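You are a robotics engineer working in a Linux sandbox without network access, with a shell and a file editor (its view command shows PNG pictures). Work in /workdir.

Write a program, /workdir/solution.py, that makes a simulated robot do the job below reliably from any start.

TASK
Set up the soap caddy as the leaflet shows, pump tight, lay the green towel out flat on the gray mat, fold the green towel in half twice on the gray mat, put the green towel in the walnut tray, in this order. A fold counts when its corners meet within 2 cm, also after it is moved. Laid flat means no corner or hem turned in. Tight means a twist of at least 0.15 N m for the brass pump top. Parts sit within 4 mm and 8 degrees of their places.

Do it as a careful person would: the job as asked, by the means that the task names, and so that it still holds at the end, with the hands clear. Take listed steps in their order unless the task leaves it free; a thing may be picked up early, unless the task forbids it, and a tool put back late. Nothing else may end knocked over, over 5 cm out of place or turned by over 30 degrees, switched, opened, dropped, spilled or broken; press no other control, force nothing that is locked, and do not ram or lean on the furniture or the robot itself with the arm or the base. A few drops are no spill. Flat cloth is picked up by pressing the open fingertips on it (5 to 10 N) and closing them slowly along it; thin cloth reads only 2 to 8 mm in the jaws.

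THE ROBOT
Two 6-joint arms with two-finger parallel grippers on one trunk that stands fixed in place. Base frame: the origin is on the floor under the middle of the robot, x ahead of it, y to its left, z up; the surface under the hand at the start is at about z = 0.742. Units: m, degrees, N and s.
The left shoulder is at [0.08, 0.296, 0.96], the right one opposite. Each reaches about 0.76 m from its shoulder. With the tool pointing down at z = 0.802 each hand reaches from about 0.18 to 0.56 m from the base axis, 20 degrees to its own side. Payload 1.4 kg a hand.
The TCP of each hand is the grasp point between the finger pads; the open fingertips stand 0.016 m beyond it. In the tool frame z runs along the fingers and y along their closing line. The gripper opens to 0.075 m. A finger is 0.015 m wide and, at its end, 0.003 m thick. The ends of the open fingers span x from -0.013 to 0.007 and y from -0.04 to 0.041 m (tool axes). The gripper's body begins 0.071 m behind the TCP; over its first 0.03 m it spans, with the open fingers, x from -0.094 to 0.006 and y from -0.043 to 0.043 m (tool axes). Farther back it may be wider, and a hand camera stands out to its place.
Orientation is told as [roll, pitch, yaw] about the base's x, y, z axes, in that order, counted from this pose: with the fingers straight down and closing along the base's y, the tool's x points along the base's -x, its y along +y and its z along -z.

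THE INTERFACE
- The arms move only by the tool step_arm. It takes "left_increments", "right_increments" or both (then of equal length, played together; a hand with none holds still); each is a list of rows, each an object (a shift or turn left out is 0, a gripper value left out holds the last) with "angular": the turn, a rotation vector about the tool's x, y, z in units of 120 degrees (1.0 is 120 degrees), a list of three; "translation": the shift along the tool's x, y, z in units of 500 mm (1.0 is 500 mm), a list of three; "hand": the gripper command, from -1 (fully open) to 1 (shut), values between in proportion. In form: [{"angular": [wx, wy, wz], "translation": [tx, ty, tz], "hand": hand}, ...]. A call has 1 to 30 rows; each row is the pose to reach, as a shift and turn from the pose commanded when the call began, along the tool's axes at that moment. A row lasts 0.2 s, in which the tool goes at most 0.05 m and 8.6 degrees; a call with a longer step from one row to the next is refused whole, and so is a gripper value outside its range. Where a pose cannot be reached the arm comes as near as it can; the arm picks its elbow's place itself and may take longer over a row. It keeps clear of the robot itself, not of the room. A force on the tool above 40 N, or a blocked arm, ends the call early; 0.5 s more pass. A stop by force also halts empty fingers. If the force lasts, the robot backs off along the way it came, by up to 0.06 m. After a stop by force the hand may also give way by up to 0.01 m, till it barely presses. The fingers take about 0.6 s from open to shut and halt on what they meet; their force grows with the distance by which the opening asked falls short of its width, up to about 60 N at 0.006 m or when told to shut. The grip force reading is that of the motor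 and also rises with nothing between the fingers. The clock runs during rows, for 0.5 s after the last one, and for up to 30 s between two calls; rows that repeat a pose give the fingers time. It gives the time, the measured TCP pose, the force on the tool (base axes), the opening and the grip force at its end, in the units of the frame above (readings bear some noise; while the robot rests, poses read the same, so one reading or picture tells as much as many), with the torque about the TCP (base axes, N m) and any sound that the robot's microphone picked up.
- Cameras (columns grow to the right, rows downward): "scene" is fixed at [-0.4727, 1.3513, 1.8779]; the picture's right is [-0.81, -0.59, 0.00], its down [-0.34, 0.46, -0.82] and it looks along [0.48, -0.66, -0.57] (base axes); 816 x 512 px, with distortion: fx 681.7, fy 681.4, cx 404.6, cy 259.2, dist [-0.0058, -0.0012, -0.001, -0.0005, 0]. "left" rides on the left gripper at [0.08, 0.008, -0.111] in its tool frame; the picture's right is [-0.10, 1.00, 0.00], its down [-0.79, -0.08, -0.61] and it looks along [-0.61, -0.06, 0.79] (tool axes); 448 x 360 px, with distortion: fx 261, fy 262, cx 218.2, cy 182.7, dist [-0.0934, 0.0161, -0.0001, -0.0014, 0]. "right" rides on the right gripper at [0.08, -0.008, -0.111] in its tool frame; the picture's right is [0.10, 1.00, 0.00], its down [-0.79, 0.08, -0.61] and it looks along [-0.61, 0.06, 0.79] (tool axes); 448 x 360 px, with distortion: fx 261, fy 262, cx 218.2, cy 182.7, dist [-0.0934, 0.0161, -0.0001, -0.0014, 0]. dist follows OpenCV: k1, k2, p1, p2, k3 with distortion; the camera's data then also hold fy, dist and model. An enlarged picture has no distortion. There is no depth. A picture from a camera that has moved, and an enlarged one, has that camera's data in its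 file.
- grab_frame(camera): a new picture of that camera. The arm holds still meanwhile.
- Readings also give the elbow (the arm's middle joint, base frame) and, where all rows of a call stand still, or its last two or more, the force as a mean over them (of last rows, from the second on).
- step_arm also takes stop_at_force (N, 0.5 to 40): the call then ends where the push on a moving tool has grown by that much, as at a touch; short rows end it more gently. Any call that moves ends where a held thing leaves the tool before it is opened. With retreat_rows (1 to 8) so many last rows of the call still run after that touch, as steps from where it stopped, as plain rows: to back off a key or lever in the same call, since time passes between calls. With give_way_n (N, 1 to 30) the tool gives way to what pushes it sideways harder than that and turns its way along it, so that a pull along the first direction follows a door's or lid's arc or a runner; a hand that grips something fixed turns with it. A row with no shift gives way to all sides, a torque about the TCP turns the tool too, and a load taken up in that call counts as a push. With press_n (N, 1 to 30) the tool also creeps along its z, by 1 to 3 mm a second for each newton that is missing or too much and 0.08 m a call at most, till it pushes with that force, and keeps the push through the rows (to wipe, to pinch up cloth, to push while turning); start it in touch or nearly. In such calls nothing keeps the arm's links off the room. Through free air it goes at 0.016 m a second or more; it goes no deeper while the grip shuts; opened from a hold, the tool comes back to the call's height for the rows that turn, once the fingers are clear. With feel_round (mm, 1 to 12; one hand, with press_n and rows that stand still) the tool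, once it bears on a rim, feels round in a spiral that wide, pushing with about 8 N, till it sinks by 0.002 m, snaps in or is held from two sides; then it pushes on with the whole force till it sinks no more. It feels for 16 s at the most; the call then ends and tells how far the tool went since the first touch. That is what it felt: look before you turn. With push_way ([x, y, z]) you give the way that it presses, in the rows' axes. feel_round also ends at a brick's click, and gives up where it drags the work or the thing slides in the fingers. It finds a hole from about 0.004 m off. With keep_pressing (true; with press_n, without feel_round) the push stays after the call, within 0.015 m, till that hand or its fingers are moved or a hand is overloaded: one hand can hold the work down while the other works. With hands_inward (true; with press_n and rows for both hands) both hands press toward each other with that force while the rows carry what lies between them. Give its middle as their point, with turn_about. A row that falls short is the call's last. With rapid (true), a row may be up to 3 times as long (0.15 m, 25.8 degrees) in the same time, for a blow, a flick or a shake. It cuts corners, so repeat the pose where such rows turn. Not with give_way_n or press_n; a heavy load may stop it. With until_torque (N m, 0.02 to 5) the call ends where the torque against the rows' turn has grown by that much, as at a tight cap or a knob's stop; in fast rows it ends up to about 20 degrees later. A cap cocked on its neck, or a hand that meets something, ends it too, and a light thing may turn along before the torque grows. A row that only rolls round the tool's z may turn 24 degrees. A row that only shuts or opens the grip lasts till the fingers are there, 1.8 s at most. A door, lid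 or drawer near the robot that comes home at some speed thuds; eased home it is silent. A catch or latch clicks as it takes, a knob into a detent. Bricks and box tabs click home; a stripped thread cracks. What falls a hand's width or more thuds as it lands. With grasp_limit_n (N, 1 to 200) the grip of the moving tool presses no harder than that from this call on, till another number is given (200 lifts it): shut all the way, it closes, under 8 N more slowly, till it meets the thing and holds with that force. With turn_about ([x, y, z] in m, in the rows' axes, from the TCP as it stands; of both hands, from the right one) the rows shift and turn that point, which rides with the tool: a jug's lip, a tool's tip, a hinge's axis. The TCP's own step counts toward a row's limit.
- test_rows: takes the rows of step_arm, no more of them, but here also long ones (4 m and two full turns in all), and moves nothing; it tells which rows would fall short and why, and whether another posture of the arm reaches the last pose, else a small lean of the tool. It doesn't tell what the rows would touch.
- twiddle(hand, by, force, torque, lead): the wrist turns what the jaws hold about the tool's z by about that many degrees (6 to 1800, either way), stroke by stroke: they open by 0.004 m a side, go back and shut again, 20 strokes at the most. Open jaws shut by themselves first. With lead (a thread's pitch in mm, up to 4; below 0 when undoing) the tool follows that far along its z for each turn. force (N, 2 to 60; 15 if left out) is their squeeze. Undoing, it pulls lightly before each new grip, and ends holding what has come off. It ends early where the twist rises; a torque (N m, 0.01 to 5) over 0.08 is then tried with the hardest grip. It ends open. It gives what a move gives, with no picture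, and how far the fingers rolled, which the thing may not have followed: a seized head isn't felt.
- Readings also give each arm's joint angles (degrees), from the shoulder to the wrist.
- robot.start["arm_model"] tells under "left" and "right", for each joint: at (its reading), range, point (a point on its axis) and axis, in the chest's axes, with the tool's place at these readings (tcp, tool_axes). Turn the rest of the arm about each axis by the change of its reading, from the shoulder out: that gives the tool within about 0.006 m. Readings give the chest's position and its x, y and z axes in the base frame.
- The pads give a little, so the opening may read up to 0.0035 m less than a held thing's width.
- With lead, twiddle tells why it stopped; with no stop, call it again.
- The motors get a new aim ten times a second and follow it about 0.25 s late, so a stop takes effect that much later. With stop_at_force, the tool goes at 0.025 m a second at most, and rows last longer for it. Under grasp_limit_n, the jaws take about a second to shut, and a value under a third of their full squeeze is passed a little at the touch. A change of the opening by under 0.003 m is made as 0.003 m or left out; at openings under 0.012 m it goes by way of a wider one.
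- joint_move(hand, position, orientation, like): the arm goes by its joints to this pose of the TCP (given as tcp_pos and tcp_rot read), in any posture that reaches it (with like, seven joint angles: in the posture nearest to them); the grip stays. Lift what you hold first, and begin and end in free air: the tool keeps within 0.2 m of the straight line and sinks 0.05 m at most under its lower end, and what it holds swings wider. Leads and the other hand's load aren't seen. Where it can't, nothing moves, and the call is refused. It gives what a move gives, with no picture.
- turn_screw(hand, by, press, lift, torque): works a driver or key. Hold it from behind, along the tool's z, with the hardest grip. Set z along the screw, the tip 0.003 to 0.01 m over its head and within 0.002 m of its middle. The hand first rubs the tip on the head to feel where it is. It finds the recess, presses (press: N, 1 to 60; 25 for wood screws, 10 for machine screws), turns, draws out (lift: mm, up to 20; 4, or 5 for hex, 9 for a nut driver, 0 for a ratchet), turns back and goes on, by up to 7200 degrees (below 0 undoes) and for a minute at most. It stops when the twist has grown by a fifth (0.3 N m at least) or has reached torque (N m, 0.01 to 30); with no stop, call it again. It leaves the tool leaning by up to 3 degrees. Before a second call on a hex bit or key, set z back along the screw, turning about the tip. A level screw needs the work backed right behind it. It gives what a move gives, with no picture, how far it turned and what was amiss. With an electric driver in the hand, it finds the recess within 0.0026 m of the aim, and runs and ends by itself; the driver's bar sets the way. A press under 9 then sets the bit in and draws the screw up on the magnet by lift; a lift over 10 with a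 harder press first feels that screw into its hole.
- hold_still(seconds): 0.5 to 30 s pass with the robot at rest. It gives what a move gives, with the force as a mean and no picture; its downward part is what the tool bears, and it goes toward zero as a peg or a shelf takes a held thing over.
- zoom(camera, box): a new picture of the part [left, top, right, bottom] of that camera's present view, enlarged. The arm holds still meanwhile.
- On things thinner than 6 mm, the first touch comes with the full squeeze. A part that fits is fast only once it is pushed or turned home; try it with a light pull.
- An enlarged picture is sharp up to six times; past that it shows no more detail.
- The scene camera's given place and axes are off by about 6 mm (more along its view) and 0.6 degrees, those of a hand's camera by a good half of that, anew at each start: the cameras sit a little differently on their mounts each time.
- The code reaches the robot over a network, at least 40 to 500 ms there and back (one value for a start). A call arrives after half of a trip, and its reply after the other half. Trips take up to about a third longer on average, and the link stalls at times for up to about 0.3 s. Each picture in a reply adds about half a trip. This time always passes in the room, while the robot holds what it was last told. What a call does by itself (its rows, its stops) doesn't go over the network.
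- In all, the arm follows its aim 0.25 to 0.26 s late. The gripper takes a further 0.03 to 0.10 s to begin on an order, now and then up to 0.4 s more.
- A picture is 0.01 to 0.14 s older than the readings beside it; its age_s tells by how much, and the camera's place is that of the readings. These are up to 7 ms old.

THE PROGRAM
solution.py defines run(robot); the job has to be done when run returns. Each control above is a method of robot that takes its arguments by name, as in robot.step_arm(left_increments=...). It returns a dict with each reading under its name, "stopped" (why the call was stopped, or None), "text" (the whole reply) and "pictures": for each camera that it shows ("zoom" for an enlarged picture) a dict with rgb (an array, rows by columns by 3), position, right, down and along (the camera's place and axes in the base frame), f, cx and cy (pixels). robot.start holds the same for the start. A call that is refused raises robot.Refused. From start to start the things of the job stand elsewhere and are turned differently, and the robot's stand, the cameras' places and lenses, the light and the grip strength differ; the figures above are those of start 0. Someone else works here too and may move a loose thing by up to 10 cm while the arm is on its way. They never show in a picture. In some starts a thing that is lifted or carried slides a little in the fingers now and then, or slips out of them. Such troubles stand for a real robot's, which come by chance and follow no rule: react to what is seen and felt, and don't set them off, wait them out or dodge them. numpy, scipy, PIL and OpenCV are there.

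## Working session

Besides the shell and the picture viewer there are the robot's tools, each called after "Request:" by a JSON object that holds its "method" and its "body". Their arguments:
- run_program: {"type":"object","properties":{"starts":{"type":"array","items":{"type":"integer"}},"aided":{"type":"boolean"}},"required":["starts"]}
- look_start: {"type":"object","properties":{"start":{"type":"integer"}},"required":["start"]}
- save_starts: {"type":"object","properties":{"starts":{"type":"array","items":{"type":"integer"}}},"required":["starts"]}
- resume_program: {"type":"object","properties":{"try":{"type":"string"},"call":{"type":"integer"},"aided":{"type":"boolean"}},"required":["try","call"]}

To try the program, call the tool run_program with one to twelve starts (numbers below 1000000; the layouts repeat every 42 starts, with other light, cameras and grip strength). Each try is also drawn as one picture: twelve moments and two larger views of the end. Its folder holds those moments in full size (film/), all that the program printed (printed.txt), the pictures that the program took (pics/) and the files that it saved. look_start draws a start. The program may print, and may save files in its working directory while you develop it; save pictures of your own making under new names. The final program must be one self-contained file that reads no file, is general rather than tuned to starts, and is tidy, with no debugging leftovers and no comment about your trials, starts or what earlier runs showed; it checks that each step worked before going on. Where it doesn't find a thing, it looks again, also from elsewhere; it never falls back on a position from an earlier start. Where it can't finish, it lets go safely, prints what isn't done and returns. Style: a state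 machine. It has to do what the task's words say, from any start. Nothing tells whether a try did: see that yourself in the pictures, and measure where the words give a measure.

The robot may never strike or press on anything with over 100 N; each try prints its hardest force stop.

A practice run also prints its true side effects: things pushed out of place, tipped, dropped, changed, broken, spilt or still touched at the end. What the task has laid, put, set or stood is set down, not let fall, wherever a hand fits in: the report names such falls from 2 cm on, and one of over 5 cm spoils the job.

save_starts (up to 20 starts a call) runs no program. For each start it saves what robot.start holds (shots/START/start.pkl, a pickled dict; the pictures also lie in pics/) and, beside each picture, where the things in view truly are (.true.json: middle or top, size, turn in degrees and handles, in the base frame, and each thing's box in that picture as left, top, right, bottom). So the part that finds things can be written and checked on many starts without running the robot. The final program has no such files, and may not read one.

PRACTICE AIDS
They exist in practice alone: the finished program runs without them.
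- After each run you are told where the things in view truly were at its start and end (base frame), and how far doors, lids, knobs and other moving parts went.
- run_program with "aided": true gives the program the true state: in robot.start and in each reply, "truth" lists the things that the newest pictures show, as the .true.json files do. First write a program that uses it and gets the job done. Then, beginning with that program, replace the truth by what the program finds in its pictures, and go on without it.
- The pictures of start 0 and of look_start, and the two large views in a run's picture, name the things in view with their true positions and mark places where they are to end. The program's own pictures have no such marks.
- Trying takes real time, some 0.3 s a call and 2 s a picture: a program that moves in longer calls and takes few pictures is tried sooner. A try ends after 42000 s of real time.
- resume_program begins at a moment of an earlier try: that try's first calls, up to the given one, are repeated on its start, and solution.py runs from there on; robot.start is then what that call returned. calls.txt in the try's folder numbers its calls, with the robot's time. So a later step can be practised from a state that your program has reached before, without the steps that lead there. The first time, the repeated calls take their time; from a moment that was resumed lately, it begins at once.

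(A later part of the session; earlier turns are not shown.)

```bash
cd /workdir/dev; cat src/50_scout.py src/90_job.py
```

```text
# ---------------------------------------------------------------- finding things

RINGS = ((0.2, 0.98, 0), (0.3, 1.04, 12), (0.35, 1.09, 30))
SWINGS = {'left': ((-40, 15, 70), (55, 20, -20), (-25, 5, 35)), 'right': ((-40, 5), (5, -25, -55), (-50, -15))}
PARTS = ('bottle', 'candle', 'stand', 'dish', 'soap', 'pump')
ROOM_TO_THE_RIGHT = 0.59
TABLE_AREA = ((0.12, -0.75), (0.9, 0.85))
TIPPINGS = [0 * UP, *heading(np.arange(8) * np.pi / 4) * 11 * DEG, *heading(np.arange(12) * np.pi / 6) * 22 * DEG]
TILES = np.stack(grid(np.arange(0.3, 0.8, 0.15), np.arange(-0.6, 0.7, 0.15), [TABLE]), -1)


def glimpse(views, thing):
    """Finds a large thing roughly, in single pictures of an arm that is not calibrated yet."""
    tries = []
    for view in views:
        middles = TILES[norm(TILES - view.on_level([224, 70], TABLE)) < 0.2]
        tries.append(scan([view], thing, middles, np.arange(0, 360, 10) * DEG, ROBOT_BODY))
    thing.pose, score = ranked(tries)[0]
    if score < 0.35:
        raise Setback(f'the {thing.name} was not found')


class Scout:
    """Finds the things with the hands' cameras, and calibrates the arms on them."""

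    def __init__(self, body):
        self.body, self.things = body, body.things
        self.scenery = list(body.things.values())

    def sweep(self, arm):
        """Views of all of the table on the arm's side."""
        views = []
        for ring, swings in zip(RINGS, SWINGS[arm.side]):
            for swing in swings:
                self.body.travel(arm, self.body.posture(arm, swing, *ring))
                views.append(self.body.picture(arm))
        return views

    def circle(self, arm, thing, distances, slant, width=None):
        """Views of a thing from different sides."""
        views, target = [], thing.centre()
        for distance in distances:
            self.body.aim(arm, target, distance, views, slant, thing)
            views.append(self.body.picture(arm, *((target, width) if width else ())))
        return views

    def find(self, views, thing, tumbled=False):
        """Sets the pose of a thing from these views, or clears it; gives the evidence."""
        solids = self.body.solids(thing) + ROBOT_BODY
        stand, caddy, bottle = (self.things[name] for name in ('stand', 'caddy', 'bottle'))
        if np.ptp(thing.points) > 0.15:
            tries = [scan(views, thing, TILES, np.arange(-28, 29, 7) * DEG, solids)]
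        else:
            tries = [seek(views, thing, self.scenery, TABLE_AREA, TABLE, tumbled)]
        if tumbled and thing.name in PARTS and caddy.pose is not None:
            area = caddy.pose[:2, 3] + [[-0.09], [0.09]]
            tries.append(seek(views, thing, self.scenery, area, TABLE + CADDY_HEIGHT, tumbled))
        holders = (stand, STAND_HEIGHT), (bottle, THREAD_START), (bottle, THREAD_END)
        for holder, height in holders if thing.name == 'pump' else ():
            if holder.pose is not None:
                poses = holder.pose @ shift(height * UP) @ turn('z', np.arange(0, 360, 10) * DEG)
                tries.append(best_pose(views, thing, poses, solids, 0.03, 0.003))
        pose, score = ranked(tries)[0]
        thing.pose = pose if score > 0.15 else None
        return score

    def survey_left(self):
        """Calibrates the left arm on the caddy and finds what stands around it."""
        arm, caddy = self.body.left, self.things['caddy']
        self.body.park(self.body.right)
        views = self.sweep(arm)
        glimpse(views[:6], caddy)
        views += self.circle(arm, caddy, [0.3, 0.22] * 4, 25 * DEG)
        calibrate(arm.rig, views, [caddy], [caddy])
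        for name in ('leaflet', 'mat'):
            self.find(views[:9], self.things[name])
        for name in PARTS:
            self.find(views, self.things[name])
        loose = {thing: usual_freedom(thing) for thing in self.scenery if thing.pose is not None}
        Fit(views, loose, (), self.scenery, [arm.rig]).run((6, 3, 2))
        del self.body.unseen['table']
        if self.things['leaflet'].pose is not None:
            del self.body.unseen['ahead']

    def survey_right(self):
        """Calibrates the right arm on the tray and on what the left arm has seen: the mat and the caddy."""
        body, mat, tray = self.body, self.things['mat'], self.things['tray']
        body.unseen['table'] = OVER_THE_TABLE
        body.park(body.left)
        views = self.sweep(body.right)
        glimpse(views[:4], tray)
        views += self.circle(body.right, tray, [0.32, 0.25] * 3, 25 * DEG)
        calibrate(body.right.rig, views, [mat, tray], [tray])
        views += self.circle(body.right, mat, [0.42, 0.3] * 3, 25 * DEG)
        Fit(views, {tray: ON_TABLE}, [mat, self.things['caddy']], self.scenery, [body.right.rig]).run((10, 6, 3, 2))
        body.unseen['right'] = Solid(shift([0.5, mat.pose[1, 3] - ROOM_TO_THE_RIGHT - 0.5, 1]), (2, 1, 2))
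        del body.unseen['table']

    def find_spout(self, views, span=180):
        pump = self.things['pump']
        spout = Thing('spout', pump.colour, pump.pieces[3:5], [])
        poses = pump.pose @ turn('z', np.arange(-span, span + 1, 4) * DEG)
        lowest = apply(poses, spout.points)[..., 2].min(1)
        poses = poses[lowest >= min(TABLE - 0.003, lowest.max())]
        pose, score = best_pose(views, spout, poses, self.body.solids(pump) + pump.solids()[:2], 0, 1)
        if score > 0.2:
            pump.pose = pose

    def find_wick(self, arm, views):
        """Turns the candle's pose over if the end that shows best belies it: only the top has the wick."""
        candle, views = self.things['candle'], list(views)
        for _ in range(4):
            facing = [unit(view.eye - candle.centre()) @ candle.pose[:3, 2] for view in views]
            best = np.abs(facing).argmax()
            if abs(facing[best]) > 0.5:
                break
            self.body.aim(arm, candle.centre(), 0.21, views[2:], 55 * DEG, candle)
            views.append(self.body.picture(arm, candle.centre(), 0.14))
        end = ball(0.003) * np.linspace(0, 1, 8)[:, None, None] + 2 * candle.middle * (facing[best] > 0)
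        redness = sample(views[best].hue[..., 0], views[best].project(apply(candle.pose, end)))
        print(' wick', facing[best], np.median(redness) - redness.min())  # DEV
        if (np.median(redness) - redness.min() > 0.14) != (facing[best] > 0):
            candle.pose = candle.pose @ shift(2 * candle.middle) @ turn('x', np.pi)

    def refit(self, views, thing, pose, freedom, reaches):
        """Fits a thing in these views, starting from a pose; gives its new pose and the evidence."""
        before, thing.pose = thing.pose, pose
        caddy = self.things['caddy']
        anchors = [caddy] if thing.base else []
        Fit(views, {thing: freedom}, anchors, self.scenery, known_cameras=len(views) == 1).run(reaches)
        if thing.name == 'pump' and thing is not self.body.left.held:
            self.find_spout(views)
        pose, thing.pose = thing.pose, before
        return pose, evidence(views, thing, pose, self.body.solids(thing))[0]

    def confirm(self, views, thing):
        """Fits a thing anew, from two views on also tipped; tells whether it is still about where it was."""
        solids = self.body.solids(thing)
        shifted = best_pose(views, thing, [thing.pose], solids, 0.006, 0.001)[0]
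        pose, score = self.refit(views, thing, shifted, usual_freedom(thing), (6, 3, 2))
        print('confirm', thing.name, round(score, 2), end=' ')  # DEV
        if len(views) > 1:
            poses = [nudged(thing.pose, rise * UP, tip) for tip in TIPPINGS for rise in (0, 0.005, 0.01)]
            start = pose if score > 0.6 else best_pose(views, thing, poses, solids, 0.012, 0.002)[0]
            tipped, better = self.refit(views, thing, start, ANY_WAY, (10, 6, 3, 2))
            print(round(better, 2), np.concatenate(between(pose, tipped))[2:5] * 1e3, end=' ')  # DEV
            may_lean = thing.name == 'pump' or gap(apply(tipped, thing.points), 0.0, solids) < 0.006
            if better > score + 0.07 and (may_lean or norm(between(pose, tipped)[1]) < 3 * DEG):
                pose, score = tipped, better
        print(np.concatenate(between(thing.pose, pose))[[0, 1, 2, 5]] * 1e3)  # DEV
        if score >= 0.3:
            thing.pose = pose
        return score >= 0.3

    def is_gone(self, views, thing):
        """Whether these views show the thing's place, and show it empty."""
        solids = self.body.solids(thing) + ROBOT_BODY
        shown = [view for view in views if norm(view.eye - thing.centre()) < 0.45
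                 and view.share_of(thing, solids) > 0.6]
        return bool(shown) and best_pose(shown, thing, [thing.pose], solids, 0.004, 0.001)[1] < 0.25

    def search(self, arm, thing, views):
        """Finds a thing that is not where it was: in these views, else from higher up, else all over the table."""
        self.body.unseen['table'] = OVER_THE_TABLE
        last = np.append((arm.pose() if thing.pose is None else thing.pose)[:2, 3], TABLE + 0.03)
        thing.pose, views = None, list(views)
        self.follow_bases()
        for distance in (0.3, 0.36):
            self.body.aim(arm, last, distance, views[-1:])
            views.append(self.body.picture(arm))
        if self.find(views, thing, tumbled=True) < 0.4:
            views += self.sweep(arm)
            if self.find(views, thing, tumbled=True) < 0.2:
                raise Setback(f'the {thing.name} was not found')
        self.follow_bases()
        del self.body.unseen['table']

    def follow_bases(self):
        for thing in self.scenery:
            if thing.base:
                thing.pose = None if thing.base.pose is None else thing.base.pose @ thing.pose_on_base

    def refresh_caddy(self, views):
        """Fits the caddy anew, which the work on it may have shifted, and takes its parts along."""
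        caddy = self.things['caddy']
        before = caddy.pose  # DEV
        Fit(views, {caddy: STEADY}, (), self.scenery).run((8, 4, 2))
        print('caddy', round(evidence(views, caddy, caddy.pose, self.body.solids(caddy))[0], 2), np.concatenate(between(before, caddy.pose))[[0, 1, 5]] * 1e3, end=' ')  # DEV
        self.follow_bases()

    def doubtful_parts(self, arm):
        """The names of the seated parts that a look at the whole caddy does not bear out."""
        views = self.circle(arm, self.things['caddy'], (0.27, 0.27), 25 * DEG, 0.24)
        self.refresh_caddy(views)
        scores = {name: best_pose(views, part, [part.pose], self.body.solids(part), 0.002, 0.001)[1]
                  for name, part in self.things.items() if part.base}
        print('check', {name: round(score, 2) for name, score in scores.items()})  # DEV
        return [name for name, score in scores.items() if score < 0.3]

    def inspect(self, arm, thing):
        """Looks closely at a part from two sides, and checks that what stands around it is still there."""
        views = []
        self.follow_bases()
        for _ in range(4):
            if thing.pose is None:
                self.search(arm, thing, views)
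            views, closer = [], []
            for _ in range(2):
                self.body.aim(arm, thing.centre(), 0.21, views, 20 * DEG, thing)
                views.append(self.body.picture(arm))
                closer.append(self.body.picture(arm, thing.centre(), 0.14))
            around = [self.things[name] for name in ('caddy',) + PARTS if name != thing.name]
            gone = [other for other in around if not other.base and (other.pose is None or self.is_gone(views, other))]
            for lost in gone:
                print('lost', lost.name)  # DEV
                self.search(arm, lost, views)
            if thing.base:
                self.refresh_caddy(views + closer)
            if self.confirm(closer, thing):
                return self.find_wick(arm, closer) if thing.name == 'candle' else None
            print('lost', thing.name)  # DEV
            thing.base = None
            self.search(arm, thing, views)
        raise Setback(f'the {thing.name} could not be made out')


# ---------------------------------------------------------------- the job

class Job:
    """The state machine. Each state does its step, checks it, and gives the next state.

    The steps with the towel are checked by the state that looks at it. A setback leads through the
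    states that free the hands back to the step, or to the one that it builds on, a limited number of times.
    """
    LOOK = 'look at the towel'
    GOALS = ('bottle in its pocket', 'pump on and tight', 'candle in its pocket', 'dish in its pocket',
             'soap in the dish', 'towel flat on the mat', 'first fold', 'second fold', 'towel neatly in the tray')
    BASES = {'seat the pump': 'seat the bottle', 'tighten the pump': 'seat the bottle',
             'seat the soap': 'seat the dish'}
    TRIES, TOWEL_TRIES = 7, 50

    def __init__(self, robot):
        self.body = Body(robot)
        self.scout = Scout(self.body)
        self.fitter = Fitter(self.body, self.scout)
        self.laundry = Laundry(self.body, self.scout)
        self.reached, self.resume = 0, None
        self.towel, self.is_askew, self.lays = None, False, []
        self.folds = self.carries = self.shakes = 0
        self.repeated_states = {
            'find the things': self.find_things,
            'seat the bottle': lambda: self.seat('bottle', 1, 'seat the pump'),
            'seat the pump': lambda: self.seat('pump', 1, 'tighten the pump'),
            'tighten the pump': self.tighten_pump,
            'seat the candle': lambda: self.seat('candle', 3, 'seat the dish'),
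            'seat the dish': lambda: self.seat('dish', 4, 'seat the soap'),
            'seat the soap': lambda: self.seat('soap', 4, 'check the caddy'),
            'check the caddy': self.check_caddy,
            'find the tray': self.find_tray,
            'check the tray': self.check_tray,
        }
        self.towel_states = {
            self.LOOK: self.look_at_towel,
            'shake the towel out': self.shake_out,
            'open the towel': self.open_out,
            'lay the towel flat': self.lay_flat,
            'fold the towel': self.fold,
            'put the towel in the tray': self.stow,
        }
        self.hand_states = {'set down': self.set_down, 'let go': self.let_go, 'withdraw': self.withdraw}

    def find_things(self):
        self.scout.survey_left()
        return 'seat the bottle'

    def seat(self, name, reached, following):
        if name == 'bottle':
            self.fitter.clear_the_way()
        self.fitter.place(name)
        self.reached = reached
        return following

    def tighten_pump(self):
        if not self.fitter.tighten():
            return 'seat the bottle'
        self.reached = 2
        return 'seat the candle'

    def check_caddy(self):
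        """Looks whether all parts still sit in their places; goes back to the first that does not."""
        doubtful = self.scout.doubtful_parts(self.body.left)
        for name in [name for name in SEATS if name in doubtful]:
            if not self.fitter.is_seated(name):
                self.reached = list(SEATS).index(name)
                return f'seat the {name}'
        self.reached = 5
        return 'find the tray'

    def find_tray(self):
        self.scout.survey_right()
        return self.LOOK

    def look_at_towel(self):
        """Checks the last step with the towel and chooses the one that it needs next.

        It is not pulled out of the tray again, as the light tray would come along.
        """
        towel = self.towel = self.laundry.locate(2 ** self.folds)
        note(self.laundry, 'look f%d a%.2f %s mis %.0f over %.0f c%d' % (self.folds, towel.share(self.folds), (towel.size * 1e3).round(), towel.misfit(self.folds) * 1e3, towel.overhang(self.laundry.mat.pose, MAT_SIZE) * 1e3, towel.creases(self.folds)), 2)  # DEV
        in_place = self.carries < 3 if self.carries else self.laundry.lies_well(towel)
        if towel.is_neat(self.folds) and in_place and not self.is_askew:
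            self.reached = 6 + self.folds
            return 'fold the towel' if self.folds < 2 else 'put the towel in the tray'
        if self.carries and self.laundry.is_in_tray(towel, 0.05):
            return 'withdraw'
        self.reached = 5
        if not self.folds and towel.share() > 0.68 and self.lays.count('ahead') < 4:
            return 'lay the towel flat'
        if not self.folds and towel.share() > 0.4 and np.ptp(towel.outline[:, 1]) > 0.36 and not self.lays:
            return 'open the towel'
        return 'shake the towel out'

    def shake_out(self):
        """Starts over with the towel. A packet is opened by its top layers, and so is a lump at every other try."""
        top_end = (1 if self.folds else (0, 1, 0, -1)[self.shakes % 4]) if self.towel.share() < 0.35 else 0
        self.is_askew, self.lays, self.folds, self.carries, self.shakes = False, [], 0, 0, self.shakes + 1
        self.laundry.shake_out(self.towel, top_end)
        self.shakes = 0
        return self.LOOK

    def open_out(self):
        self.lays.append('open')
        self.laundry.lay_out(self.towel.upper_edge(), 1)
        return self.LOOK

    def lay_flat(self):
        """Lays the towel anew by its far edge; where that edge needs to hang free, once by the near one."""
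        far, near = (norm(left[0] - right[0]) for left, right in map(self.towel.edge, (1, -1)))
        patience = 2 if self.towel.share() > 0.955 else 1
        is_stuck = far < min(near - 0.015, 0.325) or self.lays[-patience:] == ['ahead'] * patience
        way = -1 if is_stuck and self.lays[-1:] != ['back'] else 1
        self.lays.append('ahead' if way > 0 else 'back')
        self.laundry.lay_out(self.towel.edge(way), way)
        return self.LOOK

    def fold(self):
        self.is_askew = not (self.laundry.fold_across if self.folds else self.laundry.fold_lengthwise)(self.towel)
        self.folds += 1
        return self.LOOK

    def stow(self):
        self.carries += 1
        self.laundry.stow(self.towel)
        return 'check the tray'

    def check_tray(self):
        towel = self.laundry.look_in_tray()
        note(self.laundry, 'tray a%.2f %s mis %.0f over %.0f at %s' % (towel.share(2), (towel.size * 1e3).round(), towel.misfit(2) * 1e3, towel.overhang(self.laundry.tray.pose, TRAY_SIZE) * 1e3, ((towel.middle - self.laundry.tray.centre())[:2] * 1e3).round()), 2)  # DEV
        if not (towel.is_neat(2) and self.laundry.is_in_tray(towel, 0.008)):
            return self.LOOK
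        if self.laundry.corners_meet(self.body.right, towel, 1, towel.square_corner(1, 1), 4, reserve=0):
            self.reached = len(self.GOALS)
        return 'withdraw'

    def set_down(self):
        """Puts down on the mat what the hands still hold."""
        body = self.body
        if self.towel:
            self.laundry.put_down()
        elif body.left.held and body.left.width > 0.012:
            body.rise(body.left)
            self.fitter.set_aside()
        return 'let go'

    def let_go(self):
        """Opens the jaws and lifts them clear; a part that they still hold is let straight down first."""
        body = self.body
        for arm in (body.left, body.right):
            if arm.held and arm.width > 0.012:
                body.glide(arm, raised(arm.pose(), TABLE - arm.held.foot()), pace=0.005, stop_at_force=12)
            if arm.held:
                arm.held.pose, arm.held = None, None
            if not arm.opening:
                body.set_jaws([arm], min(OPEN, arm.width + 0.012))
            if arm.pose()[2, 3] < TABLE + 0.15:
                body.rise(arm, 0.08)
        return self.resume

    def withdraw(self):
        for arm in (self.body.right, self.body.left):
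            self.body.park(arm)

    def after_setback(self, state):
        if state in self.hand_states:
            return {'set down': 'let go', 'let go': self.resume, 'withdraw': None}[state]
        self.resume = self.BASES.get(state, state) if state in self.repeated_states else self.LOOK
        return 'set down'

    def run(self, state='find the things'):
        states, tries = {**self.repeated_states, **self.towel_states, **self.hand_states}, Counter()
        while state:
            tries[state] += state not in self.hand_states
            if tries[state] > (self.TRIES if state in self.repeated_states else self.TOWEL_TRIES):
                state = 'withdraw'
            try:
                checkpoint(self.body, state, lays=self.lays, folds=self.folds)  # DEV
                state = states[state]()
            except Exception as trouble:
                if not isinstance(trouble, Setback): print('!! CRASH', traceback.format_exc())  # DEV
                print(f'Setback in "{state}": {trouble}')
                state = self.after_setback(state)
        missing = self.GOALS[self.reached:]
        print('Not done: ' + ', '.join(missing) if missing else 'All done')


def run(robot):
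    Job(robot).run()
```

```bash
cd /workdir/dev; cat ../runs/082_start454/printed.txt | cut -c1-400 | head -80; cat zm.py; cat lg.py; cat t_lean.py
```

```text
Not done: bottle in its pocket, pump on and tight, candle in its pocket, dish in its pocke
import cv2,glob,sys,numpy as np
r,a,b=sys.argv[1],int(sys.argv[2]),int(sys.argv[3]); st=int(sys.argv[4]) if len(sys.argv)>4 else 1
num=lambda f:int(f.split('/')[-1].split('_')[0])
fs=[f for f in sorted(glob.glob(f'/workdir/runs/{r}/pics/*_zoom.png'),key=num) if a<=num(f)<=b][::st][:30]
ims=[]
for f in fs:
    im=cv2.resize(cv2.imread(f),(224,180)); im=np.clip(im*1.3,0,255).astype(np.uint8); cv2.putText(im,str(num(f)),(2,12),0,.45,(0,255,255),1); ims.append(im)
while len(ims)%6: ims.append(ims[0]*0)
cv2.imwrite('a.png',np.vstack([np.hstack(ims[k:k+6]) for k in range(0,len(ims),6)]))
import pickle,sys,glob,numpy as np
np.set_printoptions(precision=1,suppress=True,linewidth=200)
run,a,b=sys.argv[1],int(sys.argv[2]),int(sys.argv[3]); side=sys.argv[4] if len(sys.argv)>4 else 'left'
f=open(f'/workdir/runs/{run}/log.pkl','rb')
while True:
    try: n,name,kw,r=pickle.load(f)
    except EOFError: break
    if a<=n<=b and name!='zoom':
        rows=kw.get(side+'_increments',[])
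        print(n,len(rows),'h%.2f'%rows[-1]['hand'] if rows else '',{k:v for k,v in kw.items() if 'incr' not in k},np.array(r[side+'_tcp_pos'])*1e3,np.array(r[side+'_tcp_rot']),'F',np.array(r[side+'_contact_force']),'T',r[side+'_wrist_torque'],r[side+'_grip_width'],(r['stopped'] or '')[:30])
import re
def main(rec):
    S=int(re.findall(r'start(\d+)',os.getcwd())[-1])
    job=Job(rec); job.repeated_states['find the tray']=lambda:'withdraw'
    if S>=420:
        job.repeated_states['seat the pump']=lambda:'seat the candle'; job.repeated_states['check the caddy']=lambda:'withdraw'
        done=set(); plan=job.fitter.plan
        def forced(seat):
            t=seat.part
            if t.name in done or t.name=='pump': return plan(seat)
            done.add(t.name); g=Grips(t).askew()
            g.costs.reshape(6,-1)[[(2,3),(1,2,3,4),(0,5)][S%3],]+=9
            cost,grip,stop=job.fitter.plan_stopover(t,g,0.0); print('LEAN',t.name,cost,grip*6//len(g.costs))
            return g.poses[grip],g.widths[grip],0,stop
        job.fitter.plan=forced
    job.run()
```

```bash
cd /workdir/dev; ls ../runs/082_start454/ | head; cat ../runs/082_start454/*.txt | head -5; ls ../runs/082_start454/pics | tail -3; cat mk.sh; cat build.py; cat seq.sh
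```

```text
calls.txt
cp_0.pkl
cp_210.pkl
cp_322.pkl
cp_35.pkl
cp_434.pkl
cp_47.pkl
cp_49.pkl
cp_546.pkl
cp_658.pkl
1 2.2 s step_arm
2 5.0 s step_arm
3 5.3 s zoom
4 7.7 s step_arm
5 8.1 s zoom
711_zoom.png
713_zoom.json
713_zoom.png
cd /workdir/dev; cat x.py $1 > /tmp/t.py; python build.py /tmp/t.py; python -m py_compile ../solution.py
import glob,sys
# build.py [dev_tail.py] : concatenates the modules (and the recorder with a dev entry point)
s=''.join(open(f).read() for f in sorted(glob.glob('/workdir/dev/src/*.py')))
open('/workdir/dev/sol.py','w').write(s)
if len(sys.argv)>1 and sys.argv[1]!='lib':
    if sys.argv[1]=='final': s=''.join(l for l in s.splitlines(True) if not l.rstrip().endswith('# DEV'))
    else: s+=open('/workdir/dev/rec.py').read()+open(sys.argv[1]).read()
    open('/workdir/solution.py','w').write(s.rstrip()+'\n')
for r in ../runs/$1*; do echo $(basename $r) $(grep -o "== \(shake\|open\|put\|fold\)\|look f[0-9] a[0-9.]*\|mis [0-9]*\|edge -\?1\|Setback[^:]*: .*" $r/out.txt | sed 's/== //; s/look f0 a//; s/look //; s/Setback in//; s/seat //; s/edge 1/F/; s/edge -1/B/; s/mis /m/' | tr '\n' ' ' | sed 's/open F/O/g; s/shake/S/g' | cut -c1-1100${2:-700}); done
```

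```bash
cd /workdir/dev; cat ../runs/082_start454/out.txt | cut -c1-300 | head -40; python lg.py 082_start454 35 100 | cut -c1-200
```

```text
== find the things call 0 t=0 cpu=0
== seat the bottle call 35 t=54 cpu=27
confirm bottle 0.55 0.68 [ 3.4 -1.  -3.7] [ 1.2 -2.7  3.5  3.6]
LEAN bottle 7.261554732981461 5
confirm bottle 0.62 [-0.9  0.6  0.  -4.3]
confirm bottle 0.58 [-0.4  0.1  0.   0.9]
 grip 0.054Setback in "seat the bottle": the jaws missed the bottle
== set down call 47 t=95 cpu=30
== let go call 47 t=95 cpu=30
== seat the bottle call 49 t=98 cpu=30
confirm bottle 0.25 0.41 [ -0.6 -34.   -1.5] [-4.4 -4.   0.  41.5]
lost bottle
confirm bottle 0.68 0.68 [ 4.1 -5.  -5.8] [ -2.3  -0.4   0.1 -12.4]
plan bottle 0.0 50 True
confirm bottle 0.7 [ 0.5  1.7  0.1 -0.8]
confirm bottle 0.69 [-0.3  0.2  0.  -3.8]
 grip 0.0499 SLID 0.12 H 0.46 [  7.2 -28.3 566.9]   [74] stopped in row 5 (left hand): the held thing left the tool; the commanded pose is now the measured one
Setback in "seat the bottle": the bottle slipped out of the jaws
== set down call 74 t=133 cpu=33
== let go call 74 t=133 cpu=33
== seat the bottle call 76 t=137 cpu=33
confirm bottle 0.1 0.16 [   5.7 -364.1  -41.6] [ 0.1 -2.9  0.  -2.4]
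lost bottle
confirm bottle 0.18 0.22 [ -2.3 154.8  14.2] [ 3.5 -0.9 -0.   5.5]
lost bottle
confirm bottle 0.19 0.19 [  -2.8   56.5 -222.2] [  1.7  -0.1  -0.  -14.2]
lost bottle
confirm bottle 0.19 0.2 [  -1.6  126.6 -102.4] [ -0.8   0.6   0.  -15. ]
lost bottle
Setback in "seat the bottle": the bottle could not be made out
== set down call 210 t=349 cpu=68
== let go call 210 t=349 cpu=68
== seat the bottle call 210 t=349 cpu=68
confirm bottle 0.19 0.2 [  -3.9  157.4 -106.3] [ 2.  -1.7 -0.  -2.8]
lost bottle
confirm bottle 0.19 0.2 [ -0.4 -35.4   6.2] [ 1.7 -0.1 -0.  -8.3]
lost bottle
confirm bottle 0.19 0.2 [  -1.9  136.  -144.1] [ 3.   0.1 -0.   5.1]
lost bottle
confirm bottle 0.18 0.18 [  2.6 -29.4  37.5] [ 0.4 -0.4 -0.  -4.7]
36 3 h-1.00 {} [353.6 467.7 867.1] [ 21.2   6.  134.1] F [-0.9 -2.  -0.5] T [-0.06, -0.02, -0.01] 0.0749 
39 8 h-1.00 {} [324.8 491.5 837.7] [-21.   34.5  89.4] F [ 0.7 -0.3  3.6] T [-0.01, 0.16, 0.04] 0.0749 
42 11 h-0.98 {} [356.5 434.8 858. ] [-0.5  0.6 24.6] F [5.9 3.3 0.1] T [-0.09, 0.05, 0.05] 0.0749 
44 4 h-0.98 {} [356.6 433.1 835.5] [-0.4  0.4 24.3] F [-3.  -1.8  1.8] T [0.02, 0.03, 0.08] 0.0749 
46 4 h-0.98 {} [356.2 434.  799.3] [-0.5  1.  24.4] F [0.4 0.7 2.3] T [-0.09, 0.05, 0.02] 0.0749 
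47 2 h1.00 {'grasp_limit_n': 25} [358.  436.  798.1] [-0.3  0.4 24.4] F [3.3 0.3 3.5] T [0.08, 0.14, 0.01] 0.054 
48 2 h-0.76 {'grasp_limit_n': 200} [358.  435.7 798. ] [-0.2  0.5 24.3] F [0.3 1.  1.9] T [-0.01, 0.0, -0.03] 0.066 
49 7 h-0.76 {} [358.7 435.8 878.1] [-0.2  0.9 24.4] F [-1.3 -0.9 -2.7] T [0.06, -0.07, 0.01] 0.066 
50 1 h-0.76 {} [364.6 441.4 872.2] [-0.1 -4.2 28.3] F [ 8.   2.4 -0.3] T [-0.01, 0.09, -0.1] 0.066 
53 12 h-0.76 {} [366.9 466.3 869.5] [ 20.4   6.  119. ] F [-6.7 -5.4 -0.8] T [0.07, -0.04, -0.08] 0.066 
56 8 h-0.76 {} [306.5 501.8 915.5] [-20.4  25.2  74.5] F [ 3.4  6.2 -0.8] T [0.03, 0.13, 0.03] 0.066 
58 5 h-0.76 {} [351.1 420.5 996.4] [  0.2   5.1 103.4] F [4.9 3.6 2.3] T [-0.02, -0.05, 0.01] 0.066 
60 5 h-0.76 {} [351.5 464.5 864.7] [ 21.2   5.9 134.2] F [-0.3  0.2  2.3] T [0.0, 0.07, -0.08] 0.066 
63 8 h-0.76 {} [322.4 488.3 838.4] [-21.1  34.4  89.2] F [-0.7 -2.1  1.9] T [0.0, 0.17, 0.0] 0.066 
66 12 h-0.97 {} [350.6 434.6 855.7] [-0.5  0.7 13.7] F [5.9 3.3 0.4] T [-0.1, 0.01, 0.06] 0.0742 
68 4 h-0.97 {} [353.7 433.8 831.5] [-0.3  0.9 12.9] F [-1.   0.3  2.6] T [-0.02, 0.03, 0.04] 0.0742 
70 4 h-0.97 {} [352.1 434.9 795.6] [-0.5  1.1 13.2] F [-0.5  0.   1.9] T [0.02, 0.04, 0.03] 0.0742 
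71 2 h1.00 {'grasp_limit_n': 25} [351.2 434.2 794.1] [-0.5  1.2 13.2] F [ 0.5 -1.   1.3] T [0.06, 0.09, 0.0] 0.0499 
72 3 h1.00 {} [355.1 435.  824.4] [-0.6  0.6 13.2] F [-0.3 -0.9 -0.2] T [0.09, -0.03, 0.03] 0.0499 
74 6 h1.00 {} [415.9 353.2 829.1] [  0.9 -27.6  -1.5] F [1.3 1.6 0.8] T [-0.01, 0.04, -0.06] 0.018 stopped in row 5 (left hand): 
75 2 h0.20 {'grasp_limit_n': 200} [415.8 353.6 829.1] [  0.8 -27.6  -1.5] F [ 0.2  0.2 -0.7] T [-0.04, 0.0, 0.01] 0.03 
76 7 h0.20 {} [418.3 355.2 914.1] [  1.  -28.4  -1.4] F [-0.9 -0.7 -3.6] T [0.02, -0.06, 0.05] 0.03 
77 8 h0.20 {} [384.1 315.  930.2] [ 19.    6.5 -46.2] F [-5.5  2.3 -1.1] T [-0.14, -0.06, 0.09] 0.03 
79 8 h0.20 {} [424.9 358.  994.8] [  -0.9    4.3 -106.3] F [-8.1 -0.4 -4.4] T [0.13, -0.09, 0.07] 0.03 
81 9 h0.20 {} [200.7 162.5 978. ] [ -1.5   0.6 -42. ] F [ 4.5 -1.6  2.9] T [0.07, 0.09, -0.08] 0.03 
83 7 h0.20 {} [237.2 342.4 977.7] [-0.3  1.3 14. ] F [ 0.7 -0.8  0.4] T [-0.06, -0.09, 0.04] 0.03 
85 7 h0.20 {} [106.9 470.2 981. ] [ 1.   0.6 68.7] F [ 0.1 -1.3  0.4] T [-0.03, -0.02, 0.12] 0.03 
87 4 h0.20 {} [ 212.3  537.8 1033.9] [  1.2 -10.7  52.9] F [-3.7 -3.2 -4.6] T [0.05, 0.02, -0.07] 0.03 
89 5 h0.20 {} [ 325.7  397.2 1034.6] [  0.2 -10.3  18.7] F [-1.6  0.7 -4.1] T [0.06, -0.08, -0.05] 0.03 
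91 6 h0.20 {} [ 333.3  189.1 1038.9] [ -0.4 -11.8 -21.5] F [-1.1  0.7 -1.3] T [0.04, 0.01, -0.09] 0.03 
93 3 h0.20 {} [ 368.1  146.8 1087.5] [  1.  -29.4 -26.7] F [-0.8  0.9 -3.1] T [-0.04, 0.08, 0.0] 0.03 
95 5 h0.20 {} [ 396.2  326.8 1085.2] [  0.4 -29.3   4. ] F [ 3.1 -0.2  0.6] T [0.0, -0.03, 0.1] 0.03 
97 5 h0.20 {} [ 329.9  493.  1086.2] [  2.3 -28.9  32.9] F [-1.6 -2.4 -3.5] T [0.0, -0.07, 0.06] 0.03 
99 7 h0.20 {} [381.5 400.4 870.1] [-0.2 -4.4 28.2] F [0.  0.2 2.6] T [-0.08, 0.09, -0.03] 0.03 
```

```bash
cd /workdir/dev; cat src/40_motion.py
```

```text
# ---------------------------------------------------------------- moving

FRICTION = np.array([0.24, 0.6, 0.56, 0.28, 0.34, 0.27]) * DEG
JOINT_COST = np.array([1.3, 1.3, 1.1, 0.9, 0.9, 0.8])
TABLE_SLAB = Solid(shift([0.5, 0, TABLE - 0.5]), (2, 3, 1))
OVER_THE_TABLE = Solid(shift([0.7, 0, 0.345]), (1, 2, 1))
FULL_SQUEEZE = 200
LINE_OF_SIGHT = unit(np.array([0.0, -0.36, 1.0]))


class Arm:
    """One arm: its latest readings, what it holds, and its calibrated kinematics.

    Joint angles are in the motors' terms, poses are true ones. The wind is how far the command
    leads each joint to overcome its friction; the slack is what the last picture showed to be off.
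    """

    def __init__(self, side, start):
        self.side, self.way = side, 1 if side == 'left' else -1
        self.play, self.wind, self.slack = np.zeros((3, 6))
        self.opening = OPEN
        self.held, self.grasp = None, None
        self.note(start)
        self.rig = Rig(side, inverse(forward(side, self.joints)) @ stated_camera(start['pictures'][side]))

    def note(self, reply):
        roll, pitch, yaw = np.array(reply[f'{self.side}_tcp_rot']) * DEG
        pose = shift(reply[f'{self.side}_tcp_pos']) @ turn('z', yaw) @ turn('y', pitch) @ turn('x', roll)
        self.joints = backward(self.side, pose @ turn('y', np.pi))
        self.width = reply[f'{self.side}_grip_width']
        self.carry_along()

    def carry_along(self):
        if self.held:
            self.held.pose = self.pose() @ self.grasp

    def frames(self, joints):
        return link_frames(self.side, joints + self.rig.error(joints, self.play) + self.slack)

    def pose(self, joints=None):
        return tool_pose(self.frames(self.joints if joints is None else joints))

    def solve(self, poses):
        joints = true = backward(self.side, poses) - self.slack
        for _ in range(3):
            joints = true - self.rig.error(np.maximum(joints, JOINT_LOW - JOINT_RESERVE), self.play)
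        return joints

    def outward(self, place):
        """The direction from the arm's base to a place."""
        return bearing(place - ARM_BASE[self.side])

    def balls(self, joints):
        """The arm and the hand's body as balls: centres and radii. The camera is the last."""
        frames = self.frames(joints)
        sets = [(frames[link], np.array(balls)) for link, balls in ARM_BALLS.items()]
        sets.append((tool_pose(frames), HAND_BALLS))
        return (np.concatenate([apply(frame, balls[:, :3]) for frame, balls in sets], -2),
                np.concatenate([balls[:, 3] for _, balls in sets]))

    def obstacle(self, joints=None):
        joints = self.joints if joints is None else joints
        centres, radii = self.balls(joints)
        fingers = apply(self.pose(joints), finger_points(self.width)[::4])
        return Balls(np.vstack([centres, fingers]), np.concatenate([radii, np.full(len(fingers), 0.008)]))

    def room(self, joints, obstacles, points):
        """Clearance of the arm and of these points of the tool frame, for each set of joint angles."""
        centres, radii = self.balls(joints)
        links = len(radii) - len(HAND_BALLS)
        to_itself = (norm(centres[..., :links, :] - centres[..., -1:, :]) - radii[:links] - radii[-1]).min(-1)
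        moving = len(ARM_BALLS[1])
        body = np.minimum(to_itself, gap(centres[..., moving:, :], radii[moving:], obstacles)) - 0.004
        return np.minimum(body, gap(apply(self.pose(joints), points), 0.0, obstacles))

    def tool_points(self):
        """The fingers and what they hold, as points of the tool frame."""
        load = [solid.skin() for solid in self.held.solids(self.grasp)] if self.held else []
        return np.vstack([finger_points(self.width)] + load)

    def commands(self, path):
        """The joint angles to command along a path, from the present ones on, and the winds there."""
        path = np.vstack([self.joints, path])
        winds = [self.wind]
        for step in np.diff(path, axis=0):
            winds.append(np.clip(winds[-1] + 5 * step, -FRICTION, FRICTION))
        return path + winds, np.array(winds)


def hand_yaw(arm):
    return bearing(arm.pose()[:3, 1]) - np.pi / 2


def joint_line(first, second):
    count = int(np.abs(second - first).max() / (1.5 * DEG)) + 1
    return np.linspace(first, second, count + 1)[1:]


def resample(values, stations, wanted):
    return np.stack([np.interp(wanted, stations, column) for column in np.transpose(values)], -1)


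def as_row(step, opening):
    return {'translation': (step[:3, 3] / 0.5).tolist(),
            'angular': (Rotation.from_matrix(step[:3, :3]).as_rotvec() / (120 * DEG)).tolist(),
            'hand': float(np.clip(1 - 2 * opening / OPEN, -1, 1))}


class Body:
    """The robot with what it knows of the room: moves that keep clear of things, and pictures."""

    def __init__(self, robot):
        self.robot = robot
        self.left, self.right = Arm('left', robot.start), Arm('right', robot.start)
        self.things = make_things()
        self.unseen = {'table': OVER_THE_TABLE, 'ahead': Solid(shift([1.02, 0, 0.88]), (1, 2, 0.3)),
                       'right': Solid(shift([0.5, -0.93, 1]), (2, 1, 2))}
        self.random = np.random.default_rng(0)
        self.woods, self.reply = {'left': [], 'right': []}, robot.start

    def other(self, arm):
        return self.left if arm is self.right else self.right

    def solids(self, *but):
        return others(self.things.values(), *but)

    def furniture(self):
        return [TABLE_SLAB, *ROBOT_BODY, *self.unseen.values()]

    def obstacles(self, arm, *but):
        return self.furniture() + self.solids(arm.held, *but) + [self.other(arm).obstacle()]

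    def send(self, **arguments):
        """Calls step_arm and takes in its readings; tells whether the rows ran to their end."""
        self.reply = self.robot.step_arm(**arguments)
        self.left.note(self.reply)
        self.right.note(self.reply)
        if self.left.held and 'left the tool' in (self.reply['stopped'] or ''):
            self.lose(self.left)
        return not self.reply['stopped'] and 'out of reach' not in self.reply['text']

    def drive(self, paths, pace=0.04, twist=8 * DEG, wait=0, **options):
        """Plays paths of joint angles (equally long, by arm); tells whether they ran to their end."""
        plans = {arm: arm.commands(path) for arm, path in paths.items()}
        effort = 1e-6
        for arm, (commands, _) in plans.items():
            poses = forward(arm.side, commands)
            steps = inverse(poses[:-1]) @ poses[1:]
            effort = np.maximum(effort, np.maximum(norm(steps[:, :3, 3]) / pace,
                                                   Rotation.from_matrix(steps[:, :3, :3]).magnitude() / twist))
        stations = np.concatenate([[0], np.cumsum(effort)])
        moments = np.append(np.linspace(0, stations[-1], int(np.ceil(stations[-1])) + 1), [stations[-1]] * wait)
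        for first in range(0, len(moments) - 1, 30):
            chunk, rows = moments[first:first + 31], {}
            for arm, (commands, winds) in plans.items():
                poses = forward(arm.side, resample(commands, stations, chunk))
                rows[f'{arm.side}_increments'] = [as_row(step, arm.opening) for step in inverse(poses[0]) @ poses[1:]]
                arm.wind = resample(winds, stations, chunk[-1])
                for step in np.diff(resample(commands - winds, stations, chunk), axis=0):
                    arm.play = np.clip(arm.play + step / 0.003, -1, 1)
            if not self.send(**rows, **options):
                return False
        return True

    @staticmethod
    def lose(arm):
        thing, arm.held.pose, arm.held = arm.held, None, None
        raise Setback(f'the {thing.name} slipped out of the jaws')

    def follow(self, courses, **options):
        """Moves tools through poses (equally many, by arm)."""
        paths = {arm: arm.solve(np.array(poses)) for arm, poses in courses.items()}
        for arm, path in paths.items():
            if leeway(path, JOINT_RESERVE).min() < min(0, leeway(arm.joints, JOINT_RESERVE)):
                raise Setback(f"a move lies beyond the {arm.side} arm's reach")
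        return self.drive(paths, **options)

    def glide(self, arm, *poses, **options):
        """Moves the tool in straight lines through the poses."""
        corners = [arm.pose(), *poses]
        return self.follow({arm: np.vstack([line(a, b, 0.004, 2 * DEG) for a, b in zip(corners, poses)])}, **options)

    def rise(self, arm, height=0.055):
        """Lifts the tool straight up, as far of that height as it reaches; anew if it only ceased to press."""
        top = arm.pose()[2, 3] + height
        for _ in range(3):
            path = arm.solve(raised(arm.pose(), np.arange(0.005, top - arm.pose()[2, 3] + 0.001, 0.005)))
            path = path[:np.append(leeway(path, JOINT_RESERVE) >= 0, False).argmin()]
            if len(path):
                self.drive({arm: path}, pace=0.015)
            if not len(path) or between(arm.pose(), arm.pose(path[-1]))[0][2] < 0.012:
                break

    def settle(self, arm, pose, within=0.0006, tries=3):
        """Works off what the soft joints leave of the way to a pose in free air."""
        for _ in range(tries):
            offset, vector = between(arm.pose(), pose)
            if norm(offset * [1, 1, 0.6]) < within and norm(vector) < 15 * within:
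                break
            self.glide(arm, pose)

    def set_jaws(self, arms, opening, force=FULL_SQUEEZE, wait=1, **options):
        for arm in arms:
            arm.opening = opening
        return self.drive({arm: [arm.joints] for arm in arms}, wait=wait, grasp_limit_n=force, **options)

    def waypoints(self, arm, ends):
        """Joint angles that a detour may pass: above the straight way, beside it, and anywhere near."""
        first, last = arm.pose(ends)
        midway, normal = line(first, last, 0.08, 1.0), self.random.normal
        above = [raised(pose, np.array([0.025, 0.05, 0.09, 0.14, 0.18])) for pose in [first, *midway]]
        beside = shift(normal(size=(50, 3)) * [0.08, 0.08, 0.008]) @ self.random.choice(midway, 50)
        scattered = ends.mean(0) + normal(size=(120, 6)) * [0.4, 0.4, 0.4, 0.5, 0.3, 0.7]
        return np.vstack([arm.solve(np.vstack(above + [beside] * bool(arm.held))), scattered])

    def route(self, arm, goal, margin):
        """A clear path of joint angles to the goal, or None. What is held stays low, and upright if it is."""
        obstacles, points = self.obstacles(arm), arm.tool_points()
        ends = np.array([arm.joints, goal])
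        end_poses, end_room = arm.pose(ends), arm.room(ends, obstacles, points)
        upright = arm.held and (end_poses @ arm.grasp)[:, 2, 2].min() > 0.95

        def allowed(joints):
            poses = arm.pose(joints)
            needed = (end_room + 0.2 * cdist(poses[:, :3, 3], end_poses[:, :3, 3])).min(-1) - 0.002
            good = arm.room(joints, obstacles, points) >= np.minimum(margin, needed)
            if arm.held:
                good &= poses[:, 2, 3] < end_poses[:, 2, 3].max() + 0.2
            return good & ((poses @ arm.grasp)[:, 2, 2] > 0.92) if upright else good

        if end_room[1] < -0.005:
            return None
        if allowed(joint_line(*ends)).all():
            return joint_line(*ends)
        stops = self.waypoints(arm, ends)
        stops = np.vstack([ends, stops[(leeway(stops) > 3 * DEG) & allowed(stops)][:55]])
        costs = cdist(stops * JOINT_COST, stops * JOINT_COST) + 0.1
        if arm.held:
            costs += 12 * np.maximum(arm.pose(stops)[:, 2, 3] - end_poses[:, 2, 3].max(), 0)
        for share in (0.5, 0.25, 0.75):
            i, j = np.nonzero(np.triu(np.isfinite(costs), 1))
            barred = ~allowed(stops[i] + share * (stops[j] - stops[i]))
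            costs[i[barred], j[barred]] = costs[j[barred], i[barred]] = np.inf
        for _ in range(250):
            distances, previous = dijkstra(costs, indices=1, return_predecessors=True)
            if not np.isfinite(distances[0]):
                break
            here, legs = 0, []
            while here != 1:
                legs.append(joint_line(stops[here], stops[previous[here]]))
                if not allowed(legs[-1]).all():
                    costs[here, previous[here]] = costs[previous[here], here] = np.inf
                    break
                here = previous[here]
            else:
                return np.vstack(legs)
        return None

    def travel(self, arm, pose, margin=0.018, **options):
        """Takes the tool to a pose on a path that keeps clear of everything known."""
        arm.slack = np.zeros(6)
        goal = arm.solve(pose)
        routes = (self.route(arm, goal, share * margin) for share in (1, 0.7, 0.5) if leeway(goal, JOINT_RESERVE) > 0)
        path = next((route for route in routes if route is not None), None)
        if path is None:
            raise Setback(f'no clear way for the {arm.side} arm')
        if not self.drive({arm: path}, **options):
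            raise Setback(f'the {arm.side} arm was stopped on its way')

    def posture(self, arm, swing, reach, height, tilt, twist=0):
        """A pose given about the arm's own base, in degrees; swing and twist count away from the other arm."""
        way = arm.way * DEG
        place = ARM_BASE[arm.side] * [1, 1, 0] + reach * heading(swing * way) + height * UP
        return hand_pose(place, (swing + twist) * way, tilt * DEG)

    def park(self, arm):
        self.travel(arm, self.posture(arm, -3, 0.26, 0.99, 10))

    def picture(self, arm, target=None, width=None):
        """A view from the hand's camera: the whole one, or enlarged to that width around a target."""
        box = WHOLE_VIEW
        if target is not None:
            local = apply(inverse(arm.pose() @ arm.rig.mount()), target)
            size = np.array(WHOLE_VIEW[2:])
            half = size / 2 * np.clip(260 * width / norm(local) / size[1], 0.25, 1)
            middle = np.clip(size / 2 + 255 * local[:2] / local[2], half, size - half)
            box = np.concatenate([middle - half, middle + half]).round().astype(int).tolist()
        picture = self.robot.zoom(camera=arm.side, box=box)['pictures']['zoom']
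        view = View(picture, arm, self.woods[arm.side])
        view.blank(self.other(arm).obstacle())
        self.woods[arm.side].append(view.wood)
        return view

    def aim(self, arm, target, distance, unlike=(), slant=0.0, subject=None, insistence=1.5):
        """Brings the camera to look at a target, from near the given slant and unlike the given views."""
        yaw, tilt, lean, span = grid(np.arange(-180, 180, 15) * DEG, np.arange(-35, 66, 10) * DEG,
                                     np.array([-20, 0, 20]) * DEG, distance * np.array([0.85, 1, 1.2, 1.5]))
        cameras = hand_pose(np.zeros(3), yaw, tilt, lean) @ arm.rig.mount()
        rays = cameras[:, :3, :3] @ LINE_OF_SIGHT
        eyes = target - rays * span[:, None]
        poses = hand_pose(eyes - cameras[:, :3, 3], yaw, tilt, lean)
        joints = arm.solve(poses)
        cost = 0.4 * norm((joints - arm.joints) * JOINT_COST) + 2.5 * np.abs(np.log(span / distance))
        cost += insistence * (np.arccos(-rays[:, 2]) - slant) ** 2
        for view in unlike:
            cost += 2 * np.exp(-(norm(rays - unit(target - view.eye)) / 0.45) ** 2)
        order = np.argsort(cost)
        obstacles, points = self.obstacles(arm), arm.tool_points()[::3]
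        screens = [solid for solid in self.solids(subject) + ROBOT_BODY if solid.distance(target) > 0.015]
        for batch in np.array_split(order[leeway(joints[order]) > 4 * DEG], 8):
            for k in batch[arm.room(joints[batch], obstacles, points) > 0.025]:
                if not any(solid.hides(eyes[k], target, 0.008) for solid in screens):
                    return self.travel(arm, poses[k])
        raise Setback(f'no place for the {arm.side} camera to look from')
```

```bash
cd /workdir/dev; python zm.py 082_start454 64 110 1; ls ../runs/082_start454/film | head -20
```

```text
00_0s.png
01_35s.png
02_95s.png
03_137s.png
04_195s.png
05_272s.png
06_340s.png
07_473s.png
08_657s.png
09_817s.png
10_960s.png
11_1094s.png
```

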